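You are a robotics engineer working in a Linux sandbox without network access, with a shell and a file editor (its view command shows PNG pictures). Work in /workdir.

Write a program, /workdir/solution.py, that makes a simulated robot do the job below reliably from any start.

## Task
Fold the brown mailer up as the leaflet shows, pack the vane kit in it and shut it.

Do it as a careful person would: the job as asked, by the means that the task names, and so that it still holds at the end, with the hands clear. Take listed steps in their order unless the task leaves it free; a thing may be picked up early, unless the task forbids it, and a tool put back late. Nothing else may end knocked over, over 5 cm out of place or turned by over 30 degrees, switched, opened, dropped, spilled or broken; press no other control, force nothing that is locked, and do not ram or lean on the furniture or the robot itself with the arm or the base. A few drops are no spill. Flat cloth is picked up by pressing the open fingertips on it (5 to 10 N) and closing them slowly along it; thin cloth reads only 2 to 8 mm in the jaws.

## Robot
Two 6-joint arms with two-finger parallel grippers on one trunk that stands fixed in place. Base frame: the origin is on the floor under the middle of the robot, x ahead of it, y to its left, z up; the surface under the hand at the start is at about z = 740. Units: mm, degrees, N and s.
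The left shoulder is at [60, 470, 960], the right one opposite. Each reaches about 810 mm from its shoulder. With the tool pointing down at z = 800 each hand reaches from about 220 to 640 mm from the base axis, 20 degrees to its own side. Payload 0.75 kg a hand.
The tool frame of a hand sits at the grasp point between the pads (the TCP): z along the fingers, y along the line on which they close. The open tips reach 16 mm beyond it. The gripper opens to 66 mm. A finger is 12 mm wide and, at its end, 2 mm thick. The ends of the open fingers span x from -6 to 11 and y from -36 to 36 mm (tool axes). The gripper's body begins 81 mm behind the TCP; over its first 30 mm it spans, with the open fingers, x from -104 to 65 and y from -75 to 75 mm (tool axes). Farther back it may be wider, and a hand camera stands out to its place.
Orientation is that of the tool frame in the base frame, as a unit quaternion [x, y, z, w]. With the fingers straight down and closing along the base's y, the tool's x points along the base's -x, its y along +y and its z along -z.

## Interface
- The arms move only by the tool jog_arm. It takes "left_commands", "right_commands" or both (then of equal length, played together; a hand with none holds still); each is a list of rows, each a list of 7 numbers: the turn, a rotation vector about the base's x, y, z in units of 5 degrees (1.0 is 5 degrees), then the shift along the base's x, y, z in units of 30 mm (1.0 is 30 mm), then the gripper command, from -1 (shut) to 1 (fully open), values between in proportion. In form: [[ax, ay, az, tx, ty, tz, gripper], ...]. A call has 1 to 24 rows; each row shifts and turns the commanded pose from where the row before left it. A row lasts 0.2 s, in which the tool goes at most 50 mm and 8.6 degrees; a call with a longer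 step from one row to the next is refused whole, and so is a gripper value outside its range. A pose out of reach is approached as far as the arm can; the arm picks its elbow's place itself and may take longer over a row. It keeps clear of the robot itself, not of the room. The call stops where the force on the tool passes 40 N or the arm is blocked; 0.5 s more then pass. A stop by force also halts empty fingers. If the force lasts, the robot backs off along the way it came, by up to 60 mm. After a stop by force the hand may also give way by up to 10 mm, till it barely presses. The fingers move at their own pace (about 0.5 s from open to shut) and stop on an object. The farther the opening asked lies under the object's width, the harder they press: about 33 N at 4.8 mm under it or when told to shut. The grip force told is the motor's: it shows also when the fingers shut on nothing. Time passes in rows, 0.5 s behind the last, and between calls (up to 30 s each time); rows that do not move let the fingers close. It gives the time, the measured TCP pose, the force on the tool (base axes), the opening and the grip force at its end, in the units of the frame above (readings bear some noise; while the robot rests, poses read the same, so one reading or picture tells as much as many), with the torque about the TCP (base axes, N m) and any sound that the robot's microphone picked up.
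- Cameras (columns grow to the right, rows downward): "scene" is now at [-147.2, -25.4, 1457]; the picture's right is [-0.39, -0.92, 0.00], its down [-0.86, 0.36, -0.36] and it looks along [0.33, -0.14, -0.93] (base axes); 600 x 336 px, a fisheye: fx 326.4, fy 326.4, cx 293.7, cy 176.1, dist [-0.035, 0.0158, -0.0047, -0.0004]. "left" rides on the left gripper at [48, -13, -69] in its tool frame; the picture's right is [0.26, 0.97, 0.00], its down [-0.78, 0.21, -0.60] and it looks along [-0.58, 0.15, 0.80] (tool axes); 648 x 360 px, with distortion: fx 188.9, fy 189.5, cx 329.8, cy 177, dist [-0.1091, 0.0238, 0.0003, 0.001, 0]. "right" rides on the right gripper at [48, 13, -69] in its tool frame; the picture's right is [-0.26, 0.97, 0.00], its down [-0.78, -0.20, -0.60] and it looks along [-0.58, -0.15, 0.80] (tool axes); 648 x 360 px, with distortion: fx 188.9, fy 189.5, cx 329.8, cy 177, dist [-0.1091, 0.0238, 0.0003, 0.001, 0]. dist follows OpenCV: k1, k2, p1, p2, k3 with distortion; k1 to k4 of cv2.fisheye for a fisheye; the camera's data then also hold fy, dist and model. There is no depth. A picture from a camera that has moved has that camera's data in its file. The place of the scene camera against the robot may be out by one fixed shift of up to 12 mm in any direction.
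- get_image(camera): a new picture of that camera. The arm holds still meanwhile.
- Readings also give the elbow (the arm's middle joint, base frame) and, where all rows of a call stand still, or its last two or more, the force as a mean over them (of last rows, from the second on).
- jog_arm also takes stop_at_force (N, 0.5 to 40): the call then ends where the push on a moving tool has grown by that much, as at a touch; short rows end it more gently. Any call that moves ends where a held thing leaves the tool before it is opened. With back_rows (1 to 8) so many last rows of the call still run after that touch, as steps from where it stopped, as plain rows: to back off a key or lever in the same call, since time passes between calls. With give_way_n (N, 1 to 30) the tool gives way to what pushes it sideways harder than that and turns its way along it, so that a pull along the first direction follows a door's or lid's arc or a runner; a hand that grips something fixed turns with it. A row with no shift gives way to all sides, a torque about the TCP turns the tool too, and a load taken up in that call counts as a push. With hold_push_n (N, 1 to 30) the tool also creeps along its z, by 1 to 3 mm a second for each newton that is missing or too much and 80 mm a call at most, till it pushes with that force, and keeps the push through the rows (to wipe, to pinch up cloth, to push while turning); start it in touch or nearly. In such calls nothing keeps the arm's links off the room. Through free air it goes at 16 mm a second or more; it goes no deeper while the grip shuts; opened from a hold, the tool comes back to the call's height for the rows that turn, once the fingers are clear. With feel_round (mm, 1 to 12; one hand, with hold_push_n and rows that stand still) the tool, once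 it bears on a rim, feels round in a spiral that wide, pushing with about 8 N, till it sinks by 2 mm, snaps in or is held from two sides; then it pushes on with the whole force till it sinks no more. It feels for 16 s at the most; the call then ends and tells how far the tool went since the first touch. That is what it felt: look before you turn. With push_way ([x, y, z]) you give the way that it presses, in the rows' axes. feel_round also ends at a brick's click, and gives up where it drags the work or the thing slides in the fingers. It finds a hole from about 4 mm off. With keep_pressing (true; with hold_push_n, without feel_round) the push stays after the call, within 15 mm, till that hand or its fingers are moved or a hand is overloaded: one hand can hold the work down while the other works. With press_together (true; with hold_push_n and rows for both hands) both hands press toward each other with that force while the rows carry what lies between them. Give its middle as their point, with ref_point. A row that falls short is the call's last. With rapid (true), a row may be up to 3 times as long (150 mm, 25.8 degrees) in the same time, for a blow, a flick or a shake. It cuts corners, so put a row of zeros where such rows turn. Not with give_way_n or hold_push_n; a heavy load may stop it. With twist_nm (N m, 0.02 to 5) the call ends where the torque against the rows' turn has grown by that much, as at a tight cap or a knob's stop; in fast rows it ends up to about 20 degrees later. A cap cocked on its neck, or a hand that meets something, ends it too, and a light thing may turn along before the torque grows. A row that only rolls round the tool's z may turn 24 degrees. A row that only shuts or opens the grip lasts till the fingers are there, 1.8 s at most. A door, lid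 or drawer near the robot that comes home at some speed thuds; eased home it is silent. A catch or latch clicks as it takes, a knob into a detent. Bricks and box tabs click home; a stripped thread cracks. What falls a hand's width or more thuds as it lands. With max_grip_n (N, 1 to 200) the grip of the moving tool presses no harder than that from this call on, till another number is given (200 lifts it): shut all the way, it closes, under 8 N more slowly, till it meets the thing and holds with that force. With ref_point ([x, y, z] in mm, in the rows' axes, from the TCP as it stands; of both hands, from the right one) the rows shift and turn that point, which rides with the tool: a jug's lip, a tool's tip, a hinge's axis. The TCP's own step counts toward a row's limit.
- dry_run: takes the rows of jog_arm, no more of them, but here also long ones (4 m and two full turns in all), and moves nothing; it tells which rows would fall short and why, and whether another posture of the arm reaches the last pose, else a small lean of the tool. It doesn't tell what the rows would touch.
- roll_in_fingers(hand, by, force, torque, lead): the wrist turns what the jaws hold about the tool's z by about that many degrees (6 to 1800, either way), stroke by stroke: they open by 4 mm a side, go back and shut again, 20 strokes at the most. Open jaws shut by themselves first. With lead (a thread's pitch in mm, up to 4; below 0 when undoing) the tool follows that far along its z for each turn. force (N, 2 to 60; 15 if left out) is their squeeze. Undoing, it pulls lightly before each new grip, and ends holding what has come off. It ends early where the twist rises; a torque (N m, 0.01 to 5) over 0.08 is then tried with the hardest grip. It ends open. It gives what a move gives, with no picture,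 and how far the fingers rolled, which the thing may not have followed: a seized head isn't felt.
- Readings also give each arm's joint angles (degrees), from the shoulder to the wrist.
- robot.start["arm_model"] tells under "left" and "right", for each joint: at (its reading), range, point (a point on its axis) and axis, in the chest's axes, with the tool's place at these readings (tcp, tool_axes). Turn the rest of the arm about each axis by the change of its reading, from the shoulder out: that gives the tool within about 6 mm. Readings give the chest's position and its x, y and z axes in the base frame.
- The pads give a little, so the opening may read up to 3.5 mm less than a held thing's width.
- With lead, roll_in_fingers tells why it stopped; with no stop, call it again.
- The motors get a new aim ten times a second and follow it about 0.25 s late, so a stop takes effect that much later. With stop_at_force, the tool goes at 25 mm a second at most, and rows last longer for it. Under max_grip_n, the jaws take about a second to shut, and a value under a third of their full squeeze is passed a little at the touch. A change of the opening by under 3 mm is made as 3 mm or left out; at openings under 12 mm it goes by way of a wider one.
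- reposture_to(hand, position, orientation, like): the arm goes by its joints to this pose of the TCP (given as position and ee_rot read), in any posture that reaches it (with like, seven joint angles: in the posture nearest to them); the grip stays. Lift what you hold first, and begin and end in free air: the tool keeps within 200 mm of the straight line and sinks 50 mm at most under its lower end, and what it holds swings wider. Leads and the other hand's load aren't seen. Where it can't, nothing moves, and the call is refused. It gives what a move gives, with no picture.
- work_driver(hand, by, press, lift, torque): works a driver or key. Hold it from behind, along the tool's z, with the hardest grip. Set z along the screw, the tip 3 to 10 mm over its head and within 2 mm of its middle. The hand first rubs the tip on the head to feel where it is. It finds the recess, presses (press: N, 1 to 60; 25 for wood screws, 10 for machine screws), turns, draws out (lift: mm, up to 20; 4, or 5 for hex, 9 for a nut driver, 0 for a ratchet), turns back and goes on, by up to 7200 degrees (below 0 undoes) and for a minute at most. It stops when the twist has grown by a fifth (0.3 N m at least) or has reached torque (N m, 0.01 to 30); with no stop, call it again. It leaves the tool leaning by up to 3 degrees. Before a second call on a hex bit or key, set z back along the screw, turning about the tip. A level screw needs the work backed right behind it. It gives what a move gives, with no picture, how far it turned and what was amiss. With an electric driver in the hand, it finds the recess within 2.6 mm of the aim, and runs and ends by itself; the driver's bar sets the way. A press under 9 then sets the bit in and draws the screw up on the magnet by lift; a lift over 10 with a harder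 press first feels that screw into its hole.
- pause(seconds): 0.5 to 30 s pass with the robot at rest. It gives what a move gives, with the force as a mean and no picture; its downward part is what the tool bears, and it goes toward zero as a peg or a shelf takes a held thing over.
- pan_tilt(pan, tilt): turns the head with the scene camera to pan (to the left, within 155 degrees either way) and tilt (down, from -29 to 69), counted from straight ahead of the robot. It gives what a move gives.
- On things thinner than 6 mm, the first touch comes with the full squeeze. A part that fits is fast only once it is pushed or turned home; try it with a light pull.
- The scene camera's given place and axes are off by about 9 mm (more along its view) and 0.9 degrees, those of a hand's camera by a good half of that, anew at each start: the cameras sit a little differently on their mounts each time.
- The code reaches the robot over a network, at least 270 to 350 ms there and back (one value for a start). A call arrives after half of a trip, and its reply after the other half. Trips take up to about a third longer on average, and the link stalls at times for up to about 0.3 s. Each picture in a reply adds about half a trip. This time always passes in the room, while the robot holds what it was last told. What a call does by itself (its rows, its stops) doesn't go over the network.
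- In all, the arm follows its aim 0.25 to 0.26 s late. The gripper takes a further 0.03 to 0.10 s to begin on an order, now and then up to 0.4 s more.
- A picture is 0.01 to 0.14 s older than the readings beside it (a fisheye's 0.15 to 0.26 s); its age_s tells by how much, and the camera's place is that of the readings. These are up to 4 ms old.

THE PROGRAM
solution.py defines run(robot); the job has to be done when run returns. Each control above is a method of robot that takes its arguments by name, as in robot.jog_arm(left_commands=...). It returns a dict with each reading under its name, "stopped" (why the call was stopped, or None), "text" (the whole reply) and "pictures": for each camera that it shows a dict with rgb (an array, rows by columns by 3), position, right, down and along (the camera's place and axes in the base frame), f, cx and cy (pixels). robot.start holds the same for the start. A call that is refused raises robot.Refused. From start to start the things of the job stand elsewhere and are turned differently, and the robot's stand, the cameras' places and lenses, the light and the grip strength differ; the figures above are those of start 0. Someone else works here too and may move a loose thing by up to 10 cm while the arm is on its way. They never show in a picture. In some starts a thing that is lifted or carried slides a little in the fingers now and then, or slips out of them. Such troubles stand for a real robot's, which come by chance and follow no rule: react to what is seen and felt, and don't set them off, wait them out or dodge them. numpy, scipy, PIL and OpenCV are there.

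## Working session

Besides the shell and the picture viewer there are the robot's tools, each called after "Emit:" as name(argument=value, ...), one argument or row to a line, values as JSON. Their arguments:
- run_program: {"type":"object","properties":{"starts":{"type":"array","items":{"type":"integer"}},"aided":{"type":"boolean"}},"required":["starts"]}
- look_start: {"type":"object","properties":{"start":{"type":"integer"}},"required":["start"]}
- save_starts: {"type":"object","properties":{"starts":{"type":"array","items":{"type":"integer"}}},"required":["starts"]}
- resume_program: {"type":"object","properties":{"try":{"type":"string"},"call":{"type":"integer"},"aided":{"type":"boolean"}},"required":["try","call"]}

Start 0 reads:
time_s: 0.0
left_position: [386.1, 251.9, 1031.7]
left_ee_rot: [0.001, 1.0, 0.004, -0.005]
left_ft_force: [0.2, 0.2, 0.5]
left_torque: [0.0, 0.05, 0.0]
left_gripper_width: 65.9
left_gripper_force: 0.1
left_joint angles: [33.8, 7.0, 0.0, 86.6, 0.0, 87.2, 33.6]
left_elbow: [139.0, 417.0, 1251.1]
right_position: [288.9, -16.8, 1015.0]
right_ee_rot: [-0.001, 1.0, -0.006, -0.003]
right_ft_force: [0.0, 0.6, -0.5]
right_torque: [-0.03, -0.01, 0.03]
right_gripper_width: 65.9
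right_gripper_force: 0.0
right_joint angles: [63.2, 32.8, 0.0, 50.6, 0.1, 97.5, 63.0]
right_elbow: [155.9, -280.0, 1180.1]
chest position: [0.0, 0.0, 960.1]
chest axes: [[1.0, 0.0, 0.0], [0.0, 1.0, 0.0], [0.0, 0.0, 1.0]]
head pan, tilt: [-23.0, 68.8]
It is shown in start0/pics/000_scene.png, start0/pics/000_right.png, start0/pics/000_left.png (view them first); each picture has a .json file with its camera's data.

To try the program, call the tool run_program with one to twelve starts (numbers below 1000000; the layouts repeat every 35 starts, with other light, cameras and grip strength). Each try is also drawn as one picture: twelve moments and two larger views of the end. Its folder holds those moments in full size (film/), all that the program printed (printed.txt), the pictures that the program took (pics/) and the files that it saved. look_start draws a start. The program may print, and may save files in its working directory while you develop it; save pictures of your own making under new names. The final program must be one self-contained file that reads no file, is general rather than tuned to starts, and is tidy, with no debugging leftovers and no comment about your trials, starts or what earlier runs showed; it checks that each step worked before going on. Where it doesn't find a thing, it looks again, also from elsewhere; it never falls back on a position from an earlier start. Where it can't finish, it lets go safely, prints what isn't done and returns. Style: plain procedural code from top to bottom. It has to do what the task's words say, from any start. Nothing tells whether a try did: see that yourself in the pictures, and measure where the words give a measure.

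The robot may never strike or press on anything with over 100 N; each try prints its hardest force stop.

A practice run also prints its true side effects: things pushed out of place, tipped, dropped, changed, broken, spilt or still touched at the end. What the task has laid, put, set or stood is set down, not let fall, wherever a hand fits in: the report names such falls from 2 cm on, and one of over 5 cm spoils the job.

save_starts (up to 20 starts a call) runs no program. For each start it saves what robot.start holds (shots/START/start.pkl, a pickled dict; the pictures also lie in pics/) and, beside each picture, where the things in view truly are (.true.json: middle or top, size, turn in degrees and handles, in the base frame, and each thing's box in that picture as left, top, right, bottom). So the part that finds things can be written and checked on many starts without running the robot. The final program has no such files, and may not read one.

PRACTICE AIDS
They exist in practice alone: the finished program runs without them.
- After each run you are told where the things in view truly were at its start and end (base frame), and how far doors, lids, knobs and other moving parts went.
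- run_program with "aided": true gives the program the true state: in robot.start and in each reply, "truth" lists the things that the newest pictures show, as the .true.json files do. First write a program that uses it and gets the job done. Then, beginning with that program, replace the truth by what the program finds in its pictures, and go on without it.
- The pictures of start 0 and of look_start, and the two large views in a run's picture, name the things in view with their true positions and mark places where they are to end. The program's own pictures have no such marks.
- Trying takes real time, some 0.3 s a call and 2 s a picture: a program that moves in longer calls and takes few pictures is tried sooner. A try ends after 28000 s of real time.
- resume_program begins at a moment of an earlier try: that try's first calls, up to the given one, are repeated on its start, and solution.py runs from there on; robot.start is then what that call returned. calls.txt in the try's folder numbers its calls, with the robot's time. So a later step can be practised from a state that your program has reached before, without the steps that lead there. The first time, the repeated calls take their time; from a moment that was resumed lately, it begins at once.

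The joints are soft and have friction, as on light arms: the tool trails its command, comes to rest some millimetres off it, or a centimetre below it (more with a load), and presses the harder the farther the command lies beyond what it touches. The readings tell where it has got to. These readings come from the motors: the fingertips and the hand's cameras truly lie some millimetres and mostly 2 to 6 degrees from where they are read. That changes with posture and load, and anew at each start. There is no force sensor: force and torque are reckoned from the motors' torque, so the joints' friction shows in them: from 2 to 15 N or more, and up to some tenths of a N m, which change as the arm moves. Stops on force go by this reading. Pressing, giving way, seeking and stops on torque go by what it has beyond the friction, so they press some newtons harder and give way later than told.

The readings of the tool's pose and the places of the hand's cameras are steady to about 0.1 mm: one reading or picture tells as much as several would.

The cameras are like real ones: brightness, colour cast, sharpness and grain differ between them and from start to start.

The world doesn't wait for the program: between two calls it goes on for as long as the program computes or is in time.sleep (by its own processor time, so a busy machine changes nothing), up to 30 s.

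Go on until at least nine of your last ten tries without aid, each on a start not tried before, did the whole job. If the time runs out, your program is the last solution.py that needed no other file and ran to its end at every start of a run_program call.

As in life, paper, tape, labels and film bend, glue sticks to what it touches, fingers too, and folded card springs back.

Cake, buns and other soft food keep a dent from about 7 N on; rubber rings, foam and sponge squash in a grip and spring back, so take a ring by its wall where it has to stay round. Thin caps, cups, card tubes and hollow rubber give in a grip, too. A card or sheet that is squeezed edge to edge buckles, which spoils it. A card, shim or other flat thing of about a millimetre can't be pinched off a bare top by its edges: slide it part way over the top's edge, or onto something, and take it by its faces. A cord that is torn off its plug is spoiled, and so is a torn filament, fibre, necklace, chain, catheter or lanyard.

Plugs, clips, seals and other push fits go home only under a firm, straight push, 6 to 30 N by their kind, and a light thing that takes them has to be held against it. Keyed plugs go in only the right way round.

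```bash
cd /workdir; ls -laR . | head -50; cat start0/pics/*.json; nproc; python3 -c "import cv2, scipy, numpy; print(cv2.__version__, scipy.__version__, numpy.__version__)"; python3 --version
```

```text
.:
total 16
drwxr-xr-x  4 agent agent 4096 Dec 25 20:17 .
drwxr-xr-x 22 root  root  4096 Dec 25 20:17 ..
drwxr-xr-x  2 agent agent 4096 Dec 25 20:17 pics
drwxr-xr-x  3 agent agent 4096 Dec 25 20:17 start0

./pics:
total 8
drwxr-xr-x 2 agent agent 4096 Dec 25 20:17 .
drwxr-xr-x 4 agent agent 4096 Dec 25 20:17 ..

./start0:
total 12
drwxr-xr-x 3 agent agent 4096 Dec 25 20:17 .
drwxr-xr-x 4 agent agent 4096 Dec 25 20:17 ..
drwxr-xr-x 2 agent agent 4096 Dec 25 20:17 pics

./start0/pics:
total 1068
drwxr-xr-x 2 agent agent   4096 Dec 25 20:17 .
drwxr-xr-x 3 agent agent   4096 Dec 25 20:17 ..
-rw-r--r-- 1 agent agent    273 Jan  1  1970 000_left.json
-rw-r--r-- 1 agent agent 394008 Jan  1  1970 000_left.png
-rw-r--r-- 1 agent agent    273 Jan  1  1970 000_right.json
-rw-r--r-- 1 agent agent 381862 Jan  1  1970 000_right.png
-rw-r--r-- 1 agent agent    273 Jan  1  1970 000_scene.json
-rw-r--r-- 1 agent agent 287104 Jan  1  1970 000_scene.png
{"position": [338.9, 238.3, 1101.9], "right": [-0.2567, 0.9664, 0.0103], "down": [0.7819, 0.2014, 0.5901], "along": [0.5682, 0.1595, -0.8072], "f": 188.9, "cx": 329.8, "cy": 177.0, "fy": 189.5, "dist": [-0.1091, 0.0238, 0.0003, 0.001, 0], "model": "radial", "age_s": 0.072}{"position": [241.2, -3.8, 1084.6], "right": [0.2521, 0.9677, -0.0129], "down": [0.7806, -0.1955, 0.5937], "along": [0.572, -0.1597, -0.8046], "f": 188.9, "cx": 329.8, "cy": 177.0, "fy": 189.5, "dist": [-0.1091, 0.0238, 0.0003, 0.001, 0], "model": "radial", "age_s": 0.089}{"position": [-147.2, -25.4, 1457.0], "right": [-0.3909, -0.9204, 0.0], "down": [-0.8579, 0.3643, -0.3624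], "along": [0.3335, -0.1416, -0.932], "f": 326.4, "cx": 293.7, "cy": 176.1, "fy": 326.4, "dist": [-0.035, 0.0158, -0.0047, -0.0004], "model": "fisheye", "age_s": 0.23}2
4.12.0 1.16.1 2.3.5
Python 3.13.15
```

View /workdir/start0/pics/000_scene.png

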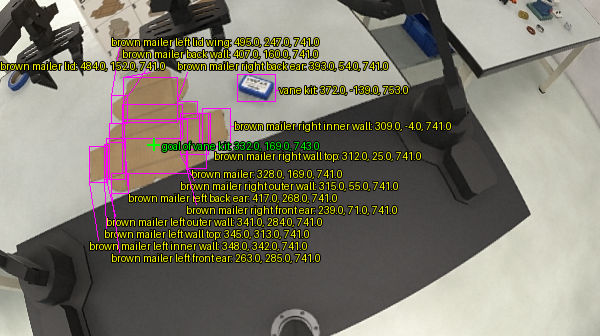

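View /workdir/start0/pics/000_right.png

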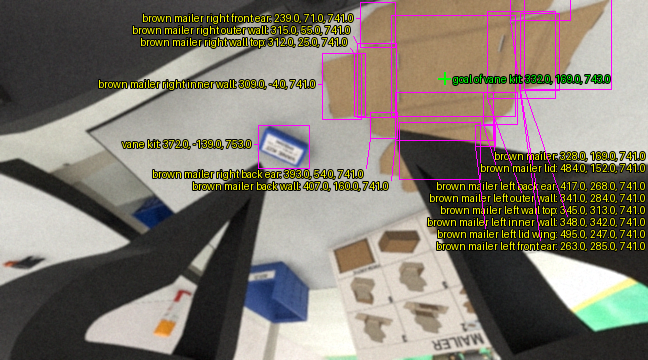

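View /workdir/start0/pics/000_left.png

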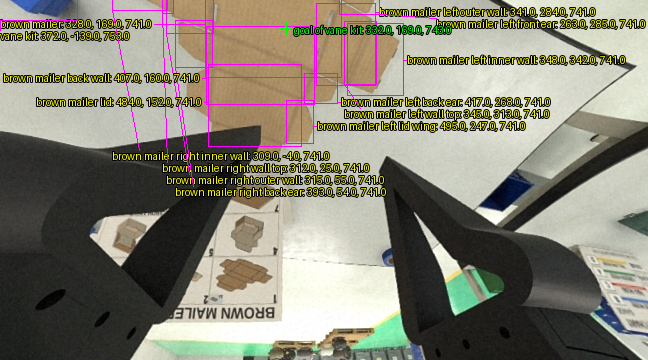

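Emit:
save_starts(
  starts=[0,1,2,3,4,5,6,7,8,9,10,11,12,13,14,15,16,17,18,19],
)

```text
shots/0: start.pkl, pics/000_scene.true.json, pics/000_right.true.json, pics/000_left.true.json
shots/1: start.pkl, pics/000_scene.true.json, pics/000_right.true.json, pics/000_left.true.json
shots/2: start.pkl, pics/000_scene.true.json, pics/000_right.true.json, pics/000_left.true.json
shots/3: start.pkl, pics/000_scene.true.json, pics/000_right.true.json, pics/000_left.true.json
shots/4: start.pkl, pics/000_scene.true.json, pics/000_right.true.json, pics/000_left.true.json
shots/5: start.pkl, pics/000_scene.true.json, pics/000_right.true.json, pics/000_left.true.json
shots/6: start.pkl, pics/000_scene.true.json, pics/000_right.true.json, pics/000_left.true.json
shots/7: start.pkl, pics/000_scene.true.json, pics/000_right.true.json, pics/000_left.true.json
shots/8: start.pkl, pics/000_scene.true.json, pics/000_right.true.json, pics/000_left.true.json
shots/9: start.pkl, pics/000_scene.true.json, pics/000_right.true.json, pics/000_left.true.json
shots/10: start.pkl, pics/000_scene.true.json, pics/000_right.true.json, pics/000_left.true.json
shots/11: start.pkl, pics/000_scene.true.json, pics/000_right.true.json, pics/000_left.true.json
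shots/12: start.pkl, pics/000_scene.true.json, pics/000_right.true.json, pics/000_left.true.json
shots/13: start.pkl, pics/000_scene.true.json, pics/000_right.true.json, pics/000_left.true.json
shots/14: start.pkl, pics/000_scene.true.json, pics/000_right.true.json, pics/000_left.true.json
shots/15: start.pkl, pics/000_scene.true.json, pics/000_right.true.json, pics/000_left.true.json
shots/16: start.pkl, pics/000_scene.true.json, pics/000_right.true.json, pics/000_left.true.json
shots/17: start.pkl, pics/000_scene.true.json, pics/000_right.true.json, pics/000_left.true.json
shots/18: start.pkl, pics/000_scene.true.json, pics/000_right.true.json, pics/000_left.true.json
shots/19: start.pkl, pics/000_scene.true.json, pics/000_right.true.json, pics/000_left.true.json
```

Emit:
look_start(
  start=1,
)

```text
time_s: 0.0
left_position: [368.2, 197.5, 993.5]
left_ee_rot: [0.001, 1.0, 0.004, -0.004]
left_ft_force: [0.0, -0.2, -0.4]
left_torque: [-0.02, -0.01, 0.02]
left_gripper_width: 65.9
left_gripper_force: 0.0
left_joint angles: [41.5, 11.4, 0.0, 88.0, 0.0, 81.3, 41.3]
left_elbow: [148.2, 392.1, 1242.0]
right_position: [337.7, -106.5, 1038.1]
right_ee_rot: [0.0, 1.0, -0.006, -0.003]
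right_ft_force: [-0.1, -0.1, 0.1]
right_torque: [0.01, 0.01, -0.03]
right_gripper_width: 65.9
right_gripper_force: 0.0
right_joint angles: [52.7, 20.5, 0.0, 66.1, 0.0, 94.2, 52.6]
right_elbow: [158.3, -341.9, 1220.1]
chest position: [-0.0, 0.0, 960.0]
chest axes: [[1.0, -0.0002, 0.0], [0.0002, 1.0, 0.0], [0.0, 0.0, 1.0]]
head pan, tilt: [-38.1, 68.8]
pictures: runs/002_start1/pics/000_scene.png, runs/002_start1/pics/000_right.png, runs/002_start1/pics/000_left.png
```

```bash
cd /workdir; ls shots/0 shots/0/pics; cat shots/0/pics/000_scene.true.json; echo; python3 -c "
import pickle
d=pickle.load(open('shots/0/start.pkl','rb'))
for k,v in d.items():
    if k=='pictures':
        for c,p in v.items(): print(c,{a:(b if a!='rgb' else b.shape) for a,b in p.items()})
    else: print(k,':',v)
"
```

```text
shots/0:
pics
start.pkl

shots/0/pics:
000_left.json
000_left.png
000_left.true.json
000_right.json
000_right.png
000_right.true.json
000_scene.json
000_scene.png
000_scene.true.json
{"time_s": 0.0, "things": [{"name": "brown mailer", "centre": [328.0, 169.0, 741.0], "size": [176.0, 105.0, 3.0], "yaw": -96.0, "tilt": 0, "foot_top_z": [740.0, 743.0], "box": [122, 119, 187, 173]}, {"name": "vane kit", "centre": [372.0, -139.0, 753.0], "size": [86.0, 48.0, 26.0], "yaw": -137.0, "tilt": 0, "foot_top_z": [740.0, 766.0], "box": [237, 74, 275, 101]}, {"name": "brown mailer inside", "top": [332.0, 169.0, 743.0], "size": [132.0, 78.0], "yaw": -96.0}, {"name": "brown mailer right inner wall", "centre": [309.0, -4.0, 741.0], "handles": [[307.0, -22.0, 741.0]], "moves": "turns", "axis": [-0.99, 0.11, 0.0], "pivot": [312.0, 22.0, 741.0], "now": 0.0, "shut_open": [90.0, 0.0], "box": [202, 108, 230, 146]}, {"name": "brown mailer right wall top", "centre": [312.0, 25.0, 741.0], "moves": "turns",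 "axis": [-0.99, 0.11, 0.0], "pivot": [312.0, 29.0, 741.0], "now": 0.0, "shut_open": [90.0, 0.0], "box": [199, 113, 210, 147]}, {"name": "brown mailer right outer wall", "centre": [315.0, 55.0, 741.0], "moves": "turns", "axis": [-0.99, 0.11, 0.0], "pivot": [318.0, 82.0, 741.0], "now": -0.0, "shut_open": [90.0, 0.0], "box": [180, 113, 208, 154]}, {"name": "brown mailer left back ear", "centre": [417.0, 268.0, 741.0], "handles": [[416.0, 286.0, 741.0]], "moves": "turns", "axis": [0.99, -0.11, 0.0], "pivot": [417.0, 245.0, 741.0], "now": 0.0, "shut_open": [90.0, 0.0], "box": [109, 123, 124, 142]}, {"name": "brown mailer right front ear", "centre": [239.0, 71.0, 741.0], "handles": [[241.0, 53.0, 741.0]], "moves": "turns", "axis": [-0.99, 0.11, 0.0], "pivot": [240.0, 94.0, 741.0], "now": -0.0, "shut_open": [90.0, 0.0], "box": [186, 149, 206, 168]}, {"name": "brown mailer left outer wall", "centre": [341.0, 284.0, 741.0], "moves": "turns", "axis": [0.99, -0.11, 0.0], "pivot": [338.0, 257.0, 741.0], "now": -0.0, "shut_open": [90.0, 0.0], "box": [106, 138, 125, 179]}, {"name": "brown mailer left wall top", "centre": [345.0, 313.0, 741.0], "moves": "turns", "axis": [0.99, -0.11, 0.0], "pivot": [344.0, 310.0, 741.0], "now": 0.0, "shut_open": [90.0, 0.0], "box": [104, 144, 109, 179]}, {"name": "brown mailer right back ear", "centre": [393.0, 54.0, 741.0], "handles": [[387.0, 36.0, 741.0]], "moves": "turns", "axis": [-0.99, 0.11, 0.0], "pivot": [398.0, 76.0, 741.0], "now": 0.0, "shut_open": [90.0, 0.0], "box": [177, 101, 197, 118]}, {"name": "brown mailer back wall", "centre": [407.0, 160.0, 741.0], "moves": "turns", "axis": [-0.11, -0.99, 0.0], "pivot": [380.0, 163.0, 741.0], "now": -0.0, "shut_open": [90.0, 0.0], "box": [122, 104, 182, 138]}, {"name": "brown mailer left inner wall",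 "centre": [348.0, 342.0, 741.0], "handles": [[350.0, 360.0, 741.0]], "moves": "turns", "axis": [0.99, -0.11, 0.0], "pivot": [345.0, 316.0, 741.0], "now": 0.0, "shut_open": [90.0, 0.0], "box": [89, 146, 107, 182]}, {"name": "brown mailer left lid wing", "centre": [495.0, 247.0, 741.0], "handles": [[508.0, 263.0, 741.0]], "moves": "turns", "axis": [0.99, -0.11, 0.0], "pivot": [491.0, 228.0, 741.0], "now": 0.0, "shut_open": [90.0, 0.0], "box": [111, 95, 127, 123]}, {"name": "brown mailer left front ear", "centre": [263.0, 285.0, 741.0], "handles": [[269.0, 302.0, 741.0]], "moves": "turns", "axis": [0.99, -0.11, 0.0], "pivot": [259.0, 263.0, 741.0], "now": -0.0, "shut_open": [90.0, 0.0], "box": [111, 173, 128, 193]}, {"name": "brown mailer lid", "centre": [484.0, 152.0, 741.0], "moves": "turns", "axis": [-0.11, -0.99, 0.0], "pivot": [433.0, 157.0, 741.0], "now": -0.0, "shut_open": [90.0, 0.0], "box": [123, 77, 177, 122]}]}
stopped : None
text : time_s: 0.0
left_position: [386.1, 251.9, 1031.7]
left_ee_rot: [0.001, 1.0, 0.004, -0.005]
left_ft_force: [0.2, 0.2, 0.5]
left_torque: [0.0, 0.05, 0.0]
left_gripper_width: 65.9
left_gripper_force: 0.1
left_joint angles: [33.8, 7.0, 0.0, 86.6, 0.0, 87.2, 33.6]
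left_elbow: [139.0, 417.0, 1251.1]
right_position: [288.9, -16.8, 1015.0]
right_ee_rot: [-0.001, 1.0, -0.006, -0.003]
right_ft_force: [0.0, 0.6, -0.5]
right_torque: [-0.03, -0.01, 0.03]
right_gripper_width: 65.9
right_gripper_force: 0.0
right_joint angles: [63.2, 32.8, 0.0, 50.6, 0.1, 97.5, 63.0]
right_elbow: [155.9, -280.0, 1180.1]
chest position: [0.0, 0.0, 960.1]
chest axes: [[1.0, 0.0, 0.0], [0.0, 1.0, 0.0], [0.0, 0.0, 1.0]]
head pan, tilt: [-23.0, 68.8]
time_s : 0.0
left_position : [386.1, 251.9, 1031.7]
left_ee_rot : [0.001, 1.0, 0.004, -0.005]
left_ft_force : [0.2, 0.2, 0.5]
left_torque : [0.0, 0.05, 0.0]
left_gripper_width : 65.9
left_gripper_force : 0.1
left_joint angles : [33.8, 7.0, 0.0, 86.6, 0.0, 87.2, 33.6]
left_elbow : [139.0, 417.0, 1251.1]
right_position : [288.9, -16.8, 1015.0]
right_ee_rot : [-0.001, 1.0, -0.006, -0.003]
right_ft_force : [0.0, 0.6, -0.5]
right_torque : [-0.03, -0.01, 0.03]
right_gripper_width : 65.9
right_gripper_force : 0.0
right_joint angles : [63.2, 32.8, 0.0, 50.6, 0.1, 97.5, 63.0]
right_elbow : [155.9, -280.0, 1180.1]
chest position : [0.0, 0.0, 960.1]
chest axes : [[1.0, 0.0, 0.0], [0.0, 1.0, 0.0], [0.0, 0.0, 1.0]]
head pan, tilt : [-23.0, 68.8]
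scene {'position': array([-147.2,  -25.4, 1457. ]), 'right': array([-0.3909, -0.9204,  0.    ]), 'down': array([-0.8579,  0.3643, -0.3624]), 'along': array([ 0.3335, -0.1416, -0.932 ]), 'f': 326.4, 'cx': 293.7, 'cy': 176.1, 'fy': 326.4, 'dist': array([-0.035 ,  0.0158, -0.0047, -0.0004]), 'model': 'fisheye', 'age_s': 0.23, 'rgb': (336, 600, 3)}
right {'position': array([ 241.2,   -3.8, 1084.6]), 'right': array([ 0.2521,  0.9677, -0.0129]), 'down': array([ 0.7806, -0.1955,  0.5937]), 'along': array([ 0.572 , -0.1597, -0.8046]), 'f': 188.9, 'cx': 329.8, 'cy': 177.0, 'fy': 189.5, 'dist': array([-0.1091,  0.0238,  0.0003,  0.001 ,  0.    ]), 'model': 'radial', 'age_s': 0.089, 'rgb': (360, 648, 3)}
left {'position': array([ 338.9,  238.3, 1101.9]), 'right': array([-0.2567,  0.9664,  0.0103]), 'down': array([0.7819, 0.2014, 0.5901]), 'along': array([ 0.5682,  0.1595, -0.8072]), 'f': 188.9, 'cx': 329.8, 'cy': 177.0, 'fy': 189.5, 'dist': array([-0.1091,  0.0238,  0.0003,  0.001 ,  0.    ]), 'model': 'radial', 'age_s': 0.072, 'rgb': (360, 648, 3)}
arm_model : {'left': {'at': [33.75, 6.99, 0.0, 86.64, 0.02, 87.15, 33.64], 'range': [[-175.0, 175.0], [-104.0, 70.0], [0.0, 0.0], [2.0, 178.0], [-175.0, 175.0], [-105.0, 126.0], [-175.0, 175.0]], 'point': [[60.0, 470.0, -48.1], [60.0, 470.0, 0.0], [60.0, 470.0, 0.0], [139.5, 416.9, 290.5], [305.4, 306.0, 277.9], [388.4, 250.5, 271.6], [387.2, 251.3, 166.8]], 'axis': [[0.0, 0.0, -1.0], [0.5556, 0.8315, 0.0], [0.0, 0.0, 0.0], [0.5556, 0.8315, 0.0], [-0.8298, 0.5545, 0.0632], [0.5556, 0.8315, -0.0003], [0.0114, -0.0073, 0.9999]], 'slides': [False, False, False, False, False, False, False], 'tcp': [386.2, 252.0, 71.8], 'tool_axes': [[-0.9999, 0.001, 0.0106], [0.0011, 1.0, 0.0073], [-0.0106, 0.0073, -0.9999]]}, 'right': {'at': [63.15, 32.79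, 0.0, 50.59, 0.07, 97.46, 62.99], 'range': [[-175.0, 175.0], [-104.0, 70.0], [0.0, 0.0], [2.0, 178.0], [-175.0, 175.0], [-105.0, 126.0], [-175.0, 175.0]], 'point': [[60.0, -470.0, -48.0], [60.0, -470.0, 0.0], [60.0, -470.0, 0.0], [156.0, -280.4, 220.0], [245.7, -103.1, 243.0], [290.6, -14.5, 254.6], [289.8, -15.8, 149.8]], 'axis': [[0.0, 0.0, 1.0], [-0.8922, 0.4516, 0.0], [0.0, 0.0, 0.0], [-0.8922, 0.4516, 0.0], [0.4486, 0.8862, 0.1154], [-0.8923, 0.4515, 0.0012], [-0.0077, -0.0125, -0.9999]], 'slides': [False, False, False, False, False, False, False], 'tcp': [289.1, -17.0, 54.9], 'tool_axes': [[-1.0, -0.0022, 0.0069], [-0.0023, 0.9999, -0.0125], [-0.0069, -0.0125, -0.9999]]}}
```

View /workdir/runs/002_start1/pics/000_scene.png

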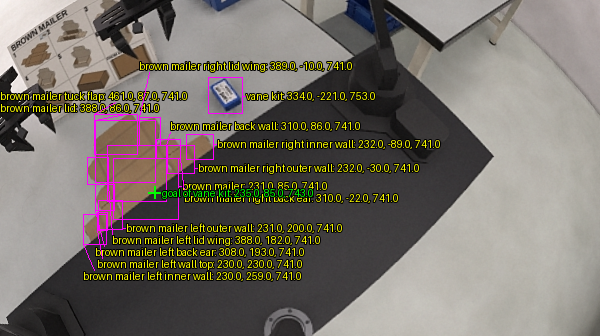

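```bash
cd /workdir; mkdir -p v; cat > mont.py <<'E'
import sys,cv2,numpy as np
def mont(files,cols,out,scale=1):
    ims=[cv2.imread(f) for f in files]
    h=max(i.shape[0] for i in ims); w=max(i.shape[1] for i in ims)
    rows=(len(ims)+cols-1)//cols
    M=np.zeros((rows*h,cols*w,3),np.uint8)
    for k,i in enumerate(ims):
        i=i.copy()
        cv2.putText(i,'/'.join(files[k].split('/')[-3:])[-34:],(3,12),0,0.45,(0,0,255),1)
        M[(k//cols)*h:(k//cols)*h+i.shape[0],(k%cols)*w:(k%cols)*w+i.shape[1]]=i
    if scale!=1: M=cv2.resize(M,None,fx=scale,fy=scale,interpolation=cv2.INTER_CUBIC if scale>1 else cv2.INTER_AREA)
    cv2.imwrite(out,M)
if __name__=='__main__':
    mont(sys.argv[4:],int(sys.argv[1]),sys.argv[3],float(sys.argv[2]))
E
python3 mont.py 3 1 v/m.png shots/{0,1,2,3,4,5,6,7,8,9,10,11}/pics/000_scene.png
python3 - <<'E'
import json
for s in range(20):
    T={}
    for c in ['scene','left','right']:
        for t in json.load(open(f'shots/{s}/pics/000_{c}.true.json'))['things']: T[t['name']]=t
    print(s,[(n,T[n].get('centre',T[n].get('top')),T[n]['size'],T[n]['yaw']) for n in T if 'size' in T[n]])
E
```

```text
0 [('brown mailer', [328.0, 169.0, 741.0], [176.0, 105.0, 3.0], -96.0), ('vane kit', [372.0, -139.0, 753.0], [86.0, 48.0, 26.0], -137.0), ('brown mailer inside', [332.0, 169.0, 743.0], [132.0, 78.0], -96.0)]
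1 [('brown mailer', [231.0, 85.0, 741.0], [176.0, 105.0, 3.0], -90.0), ('vane kit', [334.0, -221.0, 753.0], [86.0, 48.0, 26.0], -3.0), ('brown mailer inside', [235.0, 85.0, 743.0], [132.0, 78.0], -90.0)]
2 [('brown mailer', [334.0, 81.0, 741.0], [176.0, 105.0, 3.0], -107.0), ('vane kit', [323.0, -170.0, 753.0], [86.0, 48.0, 26.0], -27.0), ('brown mailer inside', [338.0, 80.0, 743.0], [132.0, 78.0], -107.0)]
3 [('brown mailer', [278.0, -43.0, 741.0], [176.0, 105.0, 3.0], 29.0), ('vane kit', [269.0, -213.0, 753.0], [86.0, 48.0, 26.0], -155.0), ('brown mailer inside', [276.0, -40.0, 743.0], [132.0, 78.0], 29.0)]
4 [('brown mailer', [290.0, 194.0, 741.0], [176.0, 105.0, 3.0], -100.0), ('vane kit', [450.0, -21.0, 753.0], [86.0, 48.0, 26.0], 47.0), ('brown mailer inside', [294.0, 193.0, 743.0], [132.0, 78.0], -100.0)]
5 [('brown mailer', [296.0, 237.0, 741.0], [176.0, 105.0, 3.0], -97.0), ('vane kit', [292.0, -147.0, 753.0], [86.0, 48.0, 26.0], -160.0), ('brown mailer inside', [300.0, 237.0, 743.0], [132.0, 78.0], -97.0)]
6 [('brown mailer', [320.0, 171.0, 741.0], [176.0, 105.0, 3.0], -94.0), ('vane kit', [383.0, -142.0, 753.0], [86.0, 48.0, 26.0], -114.0), ('brown mailer inside', [324.0, 171.0, 743.0], [132.0, 78.0], -94.0)]
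7 [('brown mailer', [339.0, 241.0, 741.0], [176.0, 105.0, 3.0], -85.0), ('vane kit', [461.0, -55.0, 753.0], [86.0, 48.0, 26.0], -118.0), ('brown mailer inside', [343.0, 241.0, 743.0], [132.0, 78.0], -85.0)]
8 [('brown mailer', [308.0, 133.0, 741.0], [176.0, 105.0, 3.0], -65.0), ('vane kit', [412.0, -183.0, 753.0], [86.0, 48.0, 26.0], 142.0), ('brown mailer inside', [311.0, 135.0, 743.0], [132.0, 78.0], -65.0)]
9 [('brown mailer', [349.0, 27.0, 741.0], [176.0, 105.0, 3.0], -67.0), ('vane kit', [481.0, -197.0, 753.0], [86.0, 48.0, 26.0], -141.0), ('brown mailer inside', [352.0, 29.0, 743.0], [132.0, 78.0], -67.0)]
10 [('brown mailer', [424.0, 195.0, 741.0], [176.0, 105.0, 3.0], -61.0), ('vane kit', [557.0, -49.0, 753.0], [86.0, 48.0, 26.0], -82.0), ('brown mailer inside', [428.0, 197.0, 743.0], [132.0, 78.0], -61.0)]
11 [('brown mailer', [389.0, 185.0, 741.0], [176.0, 105.0, 3.0], -20.0), ('vane kit', [535.0, -137.0, 753.0], [86.0, 48.0, 26.0], -100.0), ('brown mailer inside', [391.0, 189.0, 743.0], [132.0, 78.0], -20.0)]
12 [('brown mailer', [386.0, 85.0, 741.0], [176.0, 105.0, 3.0], -106.0), ('vane kit', [492.0, -220.0, 753.0], [86.0, 48.0, 26.0], -145.0), ('brown mailer inside', [390.0, 84.0, 743.0], [132.0, 78.0], -106.0)]
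13 [('brown mailer', [274.0, 233.0, 741.0], [176.0, 105.0, 3.0], -73.0), ('vane kit', [347.0, -29.0, 753.0], [86.0, 48.0, 26.0], -75.0), ('brown mailer inside', [278.0, 234.0, 743.0], [132.0, 78.0], -73.0)]
14 [('brown mailer', [335.0, 173.0, 741.0], [176.0, 105.0, 3.0], -30.0), ('vane kit', [448.0, -97.0, 753.0], [86.0, 48.0, 26.0], 135.0), ('brown mailer inside', [337.0, 177.0, 743.0], [132.0, 78.0], -30.0)]
15 [('brown mailer', [292.0, 192.0, 741.0], [176.0, 105.0, 3.0], -104.0), ('vane kit', [414.0, -82.0, 753.0], [86.0, 48.0, 26.0], -98.0), ('brown mailer inside', [296.0, 191.0, 743.0], [132.0, 78.0], -104.0)]
16 [('brown mailer', [435.0, 238.0, 741.0], [176.0, 105.0, 3.0], -41.0), ('vane kit', [441.0, 51.0, 753.0], [86.0, 48.0, 26.0], 147.0), ('brown mailer inside', [438.0, 242.0, 743.0], [132.0, 78.0], -41.0)]
17 [('brown mailer', [389.0, 182.0, 741.0], [176.0, 105.0, 3.0], -6.0), ('vane kit', [281.0, -64.0, 753.0], [86.0, 48.0, 26.0], -124.0), ('brown mailer inside', [389.0, 186.0, 743.0], [132.0, 78.0], -6.0)]
18 [('brown mailer', [258.0, 177.0, 741.0], [176.0, 105.0, 3.0], -127.0), ('vane kit', [347.0, -116.0, 753.0], [86.0, 48.0, 26.0], 18.0), ('brown mailer inside', [261.0, 175.0, 743.0], [132.0, 78.0], -127.0)]
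19 [('brown mailer', [346.0, 269.0, 741.0], [176.0, 105.0, 3.0], -40.0), ('vane kit', [415.0, -43.0, 753.0], [86.0, 48.0, 26.0], 64.0), ('brown mailer inside', [348.0, 272.0, 743.0], [132.0, 78.0], -40.0)]
```

View /workdir/v/m.png

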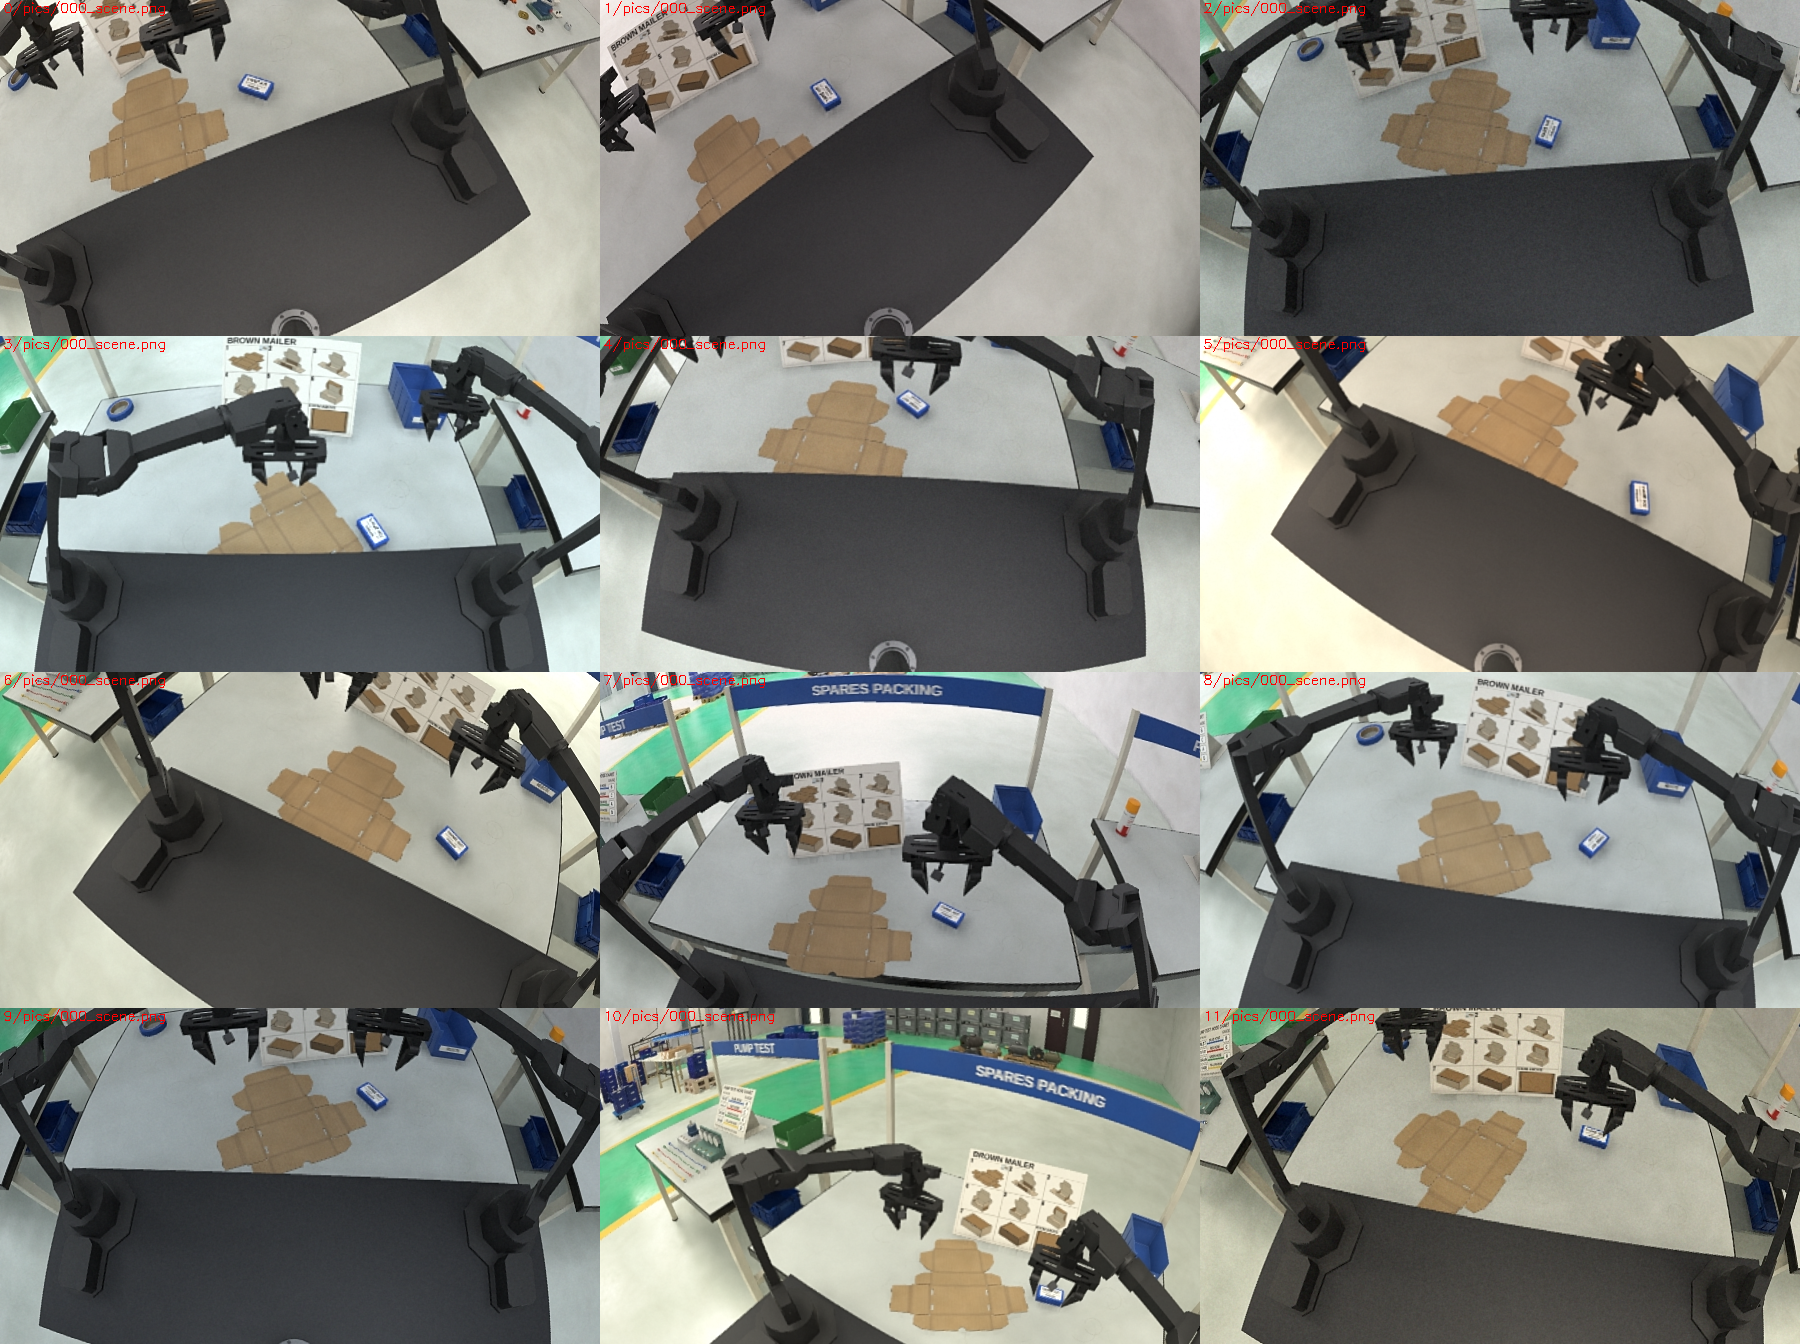

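Emit:
save_starts(
  starts=[20,21,22,23,24,25,26,27,28,29,30,31,32,33,34],
)

```text
shots/20: start.pkl, pics/000_scene.true.json, pics/000_right.true.json, pics/000_left.true.json
shots/21: start.pkl, pics/000_scene.true.json, pics/000_right.true.json, pics/000_left.true.json
shots/22: start.pkl, pics/000_scene.true.json, pics/000_right.true.json, pics/000_left.true.json
shots/23: start.pkl, pics/000_scene.true.json, pics/000_right.true.json, pics/000_left.true.json
shots/24: start.pkl, pics/000_scene.true.json, pics/000_right.true.json, pics/000_left.true.json
shots/25: start.pkl, pics/000_scene.true.json, pics/000_right.true.json, pics/000_left.true.json
shots/26: start.pkl, pics/000_scene.true.json, pics/000_right.true.json, pics/000_left.true.json
shots/27: start.pkl, pics/000_scene.true.json, pics/000_right.true.json, pics/000_left.true.json
shots/28: start.pkl, pics/000_scene.true.json, pics/000_right.true.json, pics/000_left.true.json
shots/29: start.pkl, pics/000_scene.true.json, pics/000_right.true.json, pics/000_left.true.json
shots/30: start.pkl, pics/000_scene.true.json, pics/000_right.true.json, pics/000_left.true.json
shots/31: start.pkl, pics/000_scene.true.json, pics/000_right.true.json, pics/000_left.true.json
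shots/32: start.pkl, pics/000_scene.true.json, pics/000_right.true.json, pics/000_left.true.json
shots/33: start.pkl, pics/000_scene.true.json, pics/000_right.true.json, pics/000_left.true.json
shots/34: start.pkl, pics/000_scene.true.json, pics/000_right.true.json, pics/000_left.true.json
```

```bash
cd /workdir; python3 - <<'E'
import json,pickle
names=set()
for s in range(35):
    T={}
    for c in ['scene','left','right']:
        for t in json.load(open(f'shots/{s}/pics/000_{c}.true.json'))['things']: T[t['name']]=t
    names|=set(T)
    d=pickle.load(open(f'shots/{s}/start.pkl','rb'))
    print(s,[(n,T[n].get('centre',T[n].get('top')),T[n]['yaw']) for n in T if 'size' in T[n] and 'inside' not in n], d['head pan, tilt'],d['pictures']['scene']['position'],d['left_position'],d['right_position'])
print(names)
E
python3 mont.py 3 1 v/m.png shots/{12,13,14,15,16,17,18,19,20,21,22,23}/pics/000_scene.png;python3 mont.py 3 1 v/m2.png shots/{24,25,26,27,28,29,30,31,32,33,34}/pics/000_scene.png
```

```text
0 [('brown mailer', [328.0, 169.0, 741.0], -96.0), ('vane kit', [372.0, -139.0, 753.0], -137.0)] [-23.0, 68.8] [-147.2  -25.4 1457. ] [386.1, 251.9, 1031.7] [288.9, -16.8, 1015.0]
1 [('brown mailer', [231.0, 85.0, 741.0], -90.0), ('vane kit', [334.0, -221.0, 753.0], -3.0)] [-38.1, 68.8] [-155.9  -40.  1457.1] [368.2, 197.5, 993.5] [337.7, -106.5, 1038.1]
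2 [('brown mailer', [334.0, 81.0, 741.0], -107.0), ('vane kit', [323.0, -170.0, 753.0], -27.0)] [-4.2, 64.4] [-135.    -5.3 1462.2] [365.5, 203.6, 1008.2] [327.1, -136.6, 1054.9]
3 [('brown mailer', [278.0, -43.0, 741.0], 29.0), ('vane kit', [269.0, -213.0, 753.0], -155.0)] [-0.8, 58.5] [-1.2580e+02 -1.0000e+00  1.4702e+03] [289.4, 8.9, 946.5] [354.7, -334.2, 1019.9]
4 [('brown mailer', [290.0, 194.0, 741.0], -100.0), ('vane kit', [450.0, -21.0, 753.0], 47.0)] [3.0, 68.8] [-142.2    3.4 1457.1] [359.8, 437.5, 1060.7] [289.4, -16.0, 1005.3]
5 [('brown mailer', [296.0, 237.0, 741.0], -97.0), ('vane kit', [292.0, -147.0, 753.0], -160.0)] [26.6, 68.8] [-149.    29.  1457.1] [398.3, 434.2, 1018.1] [288.6, 19.2, 981.7]
6 [('brown mailer', [320.0, 171.0, 741.0], -94.0), ('vane kit', [383.0, -142.0, 753.0], -114.0)] [30.5, 62.9] [-142.8   37.8 1464.2] [347.3, 234.1, 1070.0] [345.9, -74.8, 1025.1]
7 [('brown mailer', [339.0, 241.0, 741.0], -85.0), ('vane kit', [461.0, -55.0, 753.0], -118.0)] [7.8, 40.8] [-104.7   14.1 1498.9] [361.1, 339.7, 1060.3] [289.7, -14.8, 1060.4]
8 [('brown mailer', [308.0, 133.0, 741.0], -65.0), ('vane kit', [412.0, -183.0, 753.0], 142.0)] [8.1, 56.3] [-123.3   12.  1473.5] [430.9, 260.7, 968.6] [341.1, -94.4, 999.7]
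9 [('brown mailer', [349.0, 27.0, 741.0], -67.0), ('vane kit', [481.0, -197.0, 753.0], -141.0)] [3.3, 64.7] [-135.5    4.2 1461.9] [322.6, 146.5, 1046.4] [326.0, -139.0, 1036.5]
10 [('brown mailer', [424.0, 195.0, 741.0], -61.0), ('vane kit', [557.0, -49.0, 753.0], -82.0)] [33.3, 34.2] [-115.8   59.9 1511.3] [382.5, 348.3, 983.2] [352.9, -25.6, 988.4]
11 [('brown mailer', [389.0, 185.0, 741.0], -20.0), ('vane kit', [535.0, -137.0, 753.0], -100.0)] [11.6, 57.2] [-125.5   16.8 1472. ] [436.5, 315.0, 1048.8] [347.0, -68.6, 983.1]
12 [('brown mailer', [386.0, 85.0, 741.0], -106.0), ('vane kit', [492.0, -220.0, 753.0], -145.0)] [0.9, 34.0] [ -97.9    1.8 1511.5] [335.4, 114.1, 1007.6] [374.2, -186.0, 986.0]
13 [('brown mailer', [274.0, 233.0, 741.0], -73.0), ('vane kit', [347.0, -29.0, 753.0], -75.0)] [8.2, 59.0] [-127.2   11.5 1469.6] [315.0, 483.5, 1020.3] [288.7, 10.8, 945.3]
14 [('brown mailer', [335.0, 173.0, 741.0], -30.0), ('vane kit', [448.0, -97.0, 753.0], 135.0)] [-19.7, 68.8] [-145.9  -21.8 1457.1] [405.1, 313.6, 1054.5] [287.9, -35.1, 1036.8]
15 [('brown mailer', [292.0, 192.0, 741.0], -104.0), ('vane kit', [414.0, -82.0, 753.0], -98.0)] [-24.9, 67.5] [-146.1  -28.2 1458.5] [290.4, 334.5, 1069.8] [354.4, -9.1, 1012.8]
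16 [('brown mailer', [435.0, 238.0, 741.0], -41.0), ('vane kit', [441.0, 51.0, 753.0], 147.0)] [38.9, 60.3] [-145.8   49.3 1467.6] [374.6, 341.7, 988.9] [289.0, 18.0, 979.8]
17 [('brown mailer', [389.0, 182.0, 741.0], -6.0), ('vane kit', [281.0, -64.0, 753.0], -124.0)] [18.7, 47.5] [-116.    30.8 1487.3] [411.1, 352.9, 1009.7] [348.7, -59.4, 1003.3]
18 [('brown mailer', [258.0, 177.0, 741.0], -127.0), ('vane kit', [347.0, -116.0, 753.0], 18.0)] [29.8, 38.5] [-115.5   52.4 1503.1] [381.3, 341.8, 1048.7] [353.7, -9.5, 990.7]
19 [('brown mailer', [346.0, 269.0, 741.0], -40.0), ('vane kit', [415.0, -43.0, 753.0], 64.0)] [28.5, 43.0] [-118.2   48.1 1494.9] [329.9, 390.1, 999.9] [286.8, 35.2, 944.7]
20 [('brown mailer', [398.0, 128.0, 741.0], -135.0), ('vane kit', [356.0, -82.0, 753.0], -130.0)] [-16.7, 34.2] [-102.6  -31.2 1511.3] [355.8, 219.3, 980.9] [340.0, -99.0, 1011.5]
21 [('brown mailer', [342.0, 123.0, 741.0], -51.0), ('vane kit', [236.0, -52.0, 753.0], -120.0)] [0.0, 53.8] [-119.1    0.  1477.1] [394.7, 274.9, 972.7] [283.2, -65.0, 1029.7]
22 [('brown mailer', [343.0, 30.0, 741.0], -55.0), ('vane kit', [328.0, -270.0, 753.0], 95.0)] [14.9, 42.6] [-109.    26.  1495.7] [336.8, 109.8, 1013.1] [409.6, -213.8, 1000.0]
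23 [('brown mailer', [338.0, 181.0, 741.0], -100.0), ('vane kit', [308.0, -68.0, 753.0], 72.0)] [-24.5, 68.8] [-147.9  -26.9 1457.1] [410.0, 389.2, 993.5] [289.9, -11.7, 1036.8]
24 [('brown mailer', [365.0, 245.0, 741.0], -30.0), ('vane kit', [270.0, 43.0, 753.0], -26.0)] [30.8, 68.8] [-151.2   33.2 1457.1] [350.5, 459.2, 1022.0] [283.9, 54.7, 944.2]
25 [('brown mailer', [255.0, 95.0, 741.0], -95.0), ('vane kit', [405.0, -100.0, 753.0], 75.0), ('leaflet', [668.0, 204.0, 873.0], -79.0)] [-22.1, 48.8] [-119.5  -35.5 1485.1] [434.8, 225.3, 977.7] [341.7, -94.1, 1024.5]
26 [('brown mailer', [452.0, 188.0, 741.0], -62.0), ('vane kit', [341.0, -36.0, 753.0], -4.0)] [-5.2, 33.7] [ -98.1   -9.9 1512.1] [371.7, 358.2, 1013.3] [288.2, -27.9, 945.4]
27 [('brown mailer', [343.0, 104.0, 741.0], -82.0), ('vane kit', [409.0, -174.0, 753.0], -66.0)] [-0.5, 60.8] [-1.293e+02 -6.000e-01  1.467e+03] [380.3, 173.0, 982.7] [327.5, -134.1, 1000.8]
28 [('brown mailer', [302.0, 135.0, 741.0], -94.0), ('vane kit', [419.0, -75.0, 753.0], 5.0)] [3.5, 44.4] [-107.6    6.1 1492.6] [415.8, 314.5, 1011.3] [350.3, -47.1, 966.7]
29 [('brown mailer', [321.0, 88.0, 741.0], -60.0), ('vane kit', [394.0, -233.0, 753.0], 32.0)] [3.4, 39.5] [-102.6    6.3 1501.4] [361.6, 210.7, 1053.7] [329.2, -129.7, 989.0]
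30 [('brown mailer', [345.0, 264.0, 741.0], -134.0), ('vane kit', [383.0, -156.0, 753.0], -129.0)] [18.1, 64.2] [-138.2   22.5 1462.5] [390.5, 386.6, 1062.0] [288.9, -18.5, 1018.5]
31 [('brown mailer', [350.0, 239.0, 741.0], -99.0), ('vane kit', [297.0, -106.0, 753.0], 121.0)] [4.7, 68.5] [-141.8    5.4 1457.4] [400.6, 366.0, 1044.7] [288.3, 27.1, 979.8]
32 [('brown mailer', [421.0, 249.0, 741.0], -123.0), ('vane kit', [395.0, -88.0, 753.0], 116.0)] [6.1, 61.4] [-130.5    8.2 1466.2] [333.7, 382.3, 1034.3] [289.0, 15.1, 979.7]
33 [('brown mailer', [366.0, 116.0, 741.0], -88.0), ('vane kit', [332.0, -135.0, 753.0], -105.0)] [34.1, 62.9] [-145.2   41.8 1464.2] [359.0, 214.5, 985.9] [280.8, -71.2, 1065.6]
34 [('brown mailer', [410.0, 178.0, 741.0], -31.0), ('vane kit', [416.0, -126.0, 753.0], 78.0)] [-14.0, 55.0] [-123.2  -21.  1475.4] [369.3, 265.1, 1025.5] [350.7, -48.8, 1032.1]
{'brown mailer left front ear', 'brown mailer left lid wing', 'vane kit', 'brown mailer tuck flap', 'brown mailer right inner wall', 'brown mailer right outer wall', 'brown mailer back wall', 'brown mailer right lid wing', 'brown mailer right back ear', 'brown mailer left back ear', 'leaflet', 'brown mailer', 'brown mailer left outer wall', 'brown mailer left wall top', 'brown mailer right front ear', 'brown mailer right wall top', 'brown mailer left inner wall', 'brown mailer lid', 'brown mailer front wall', 'brown mailer inside'}
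```

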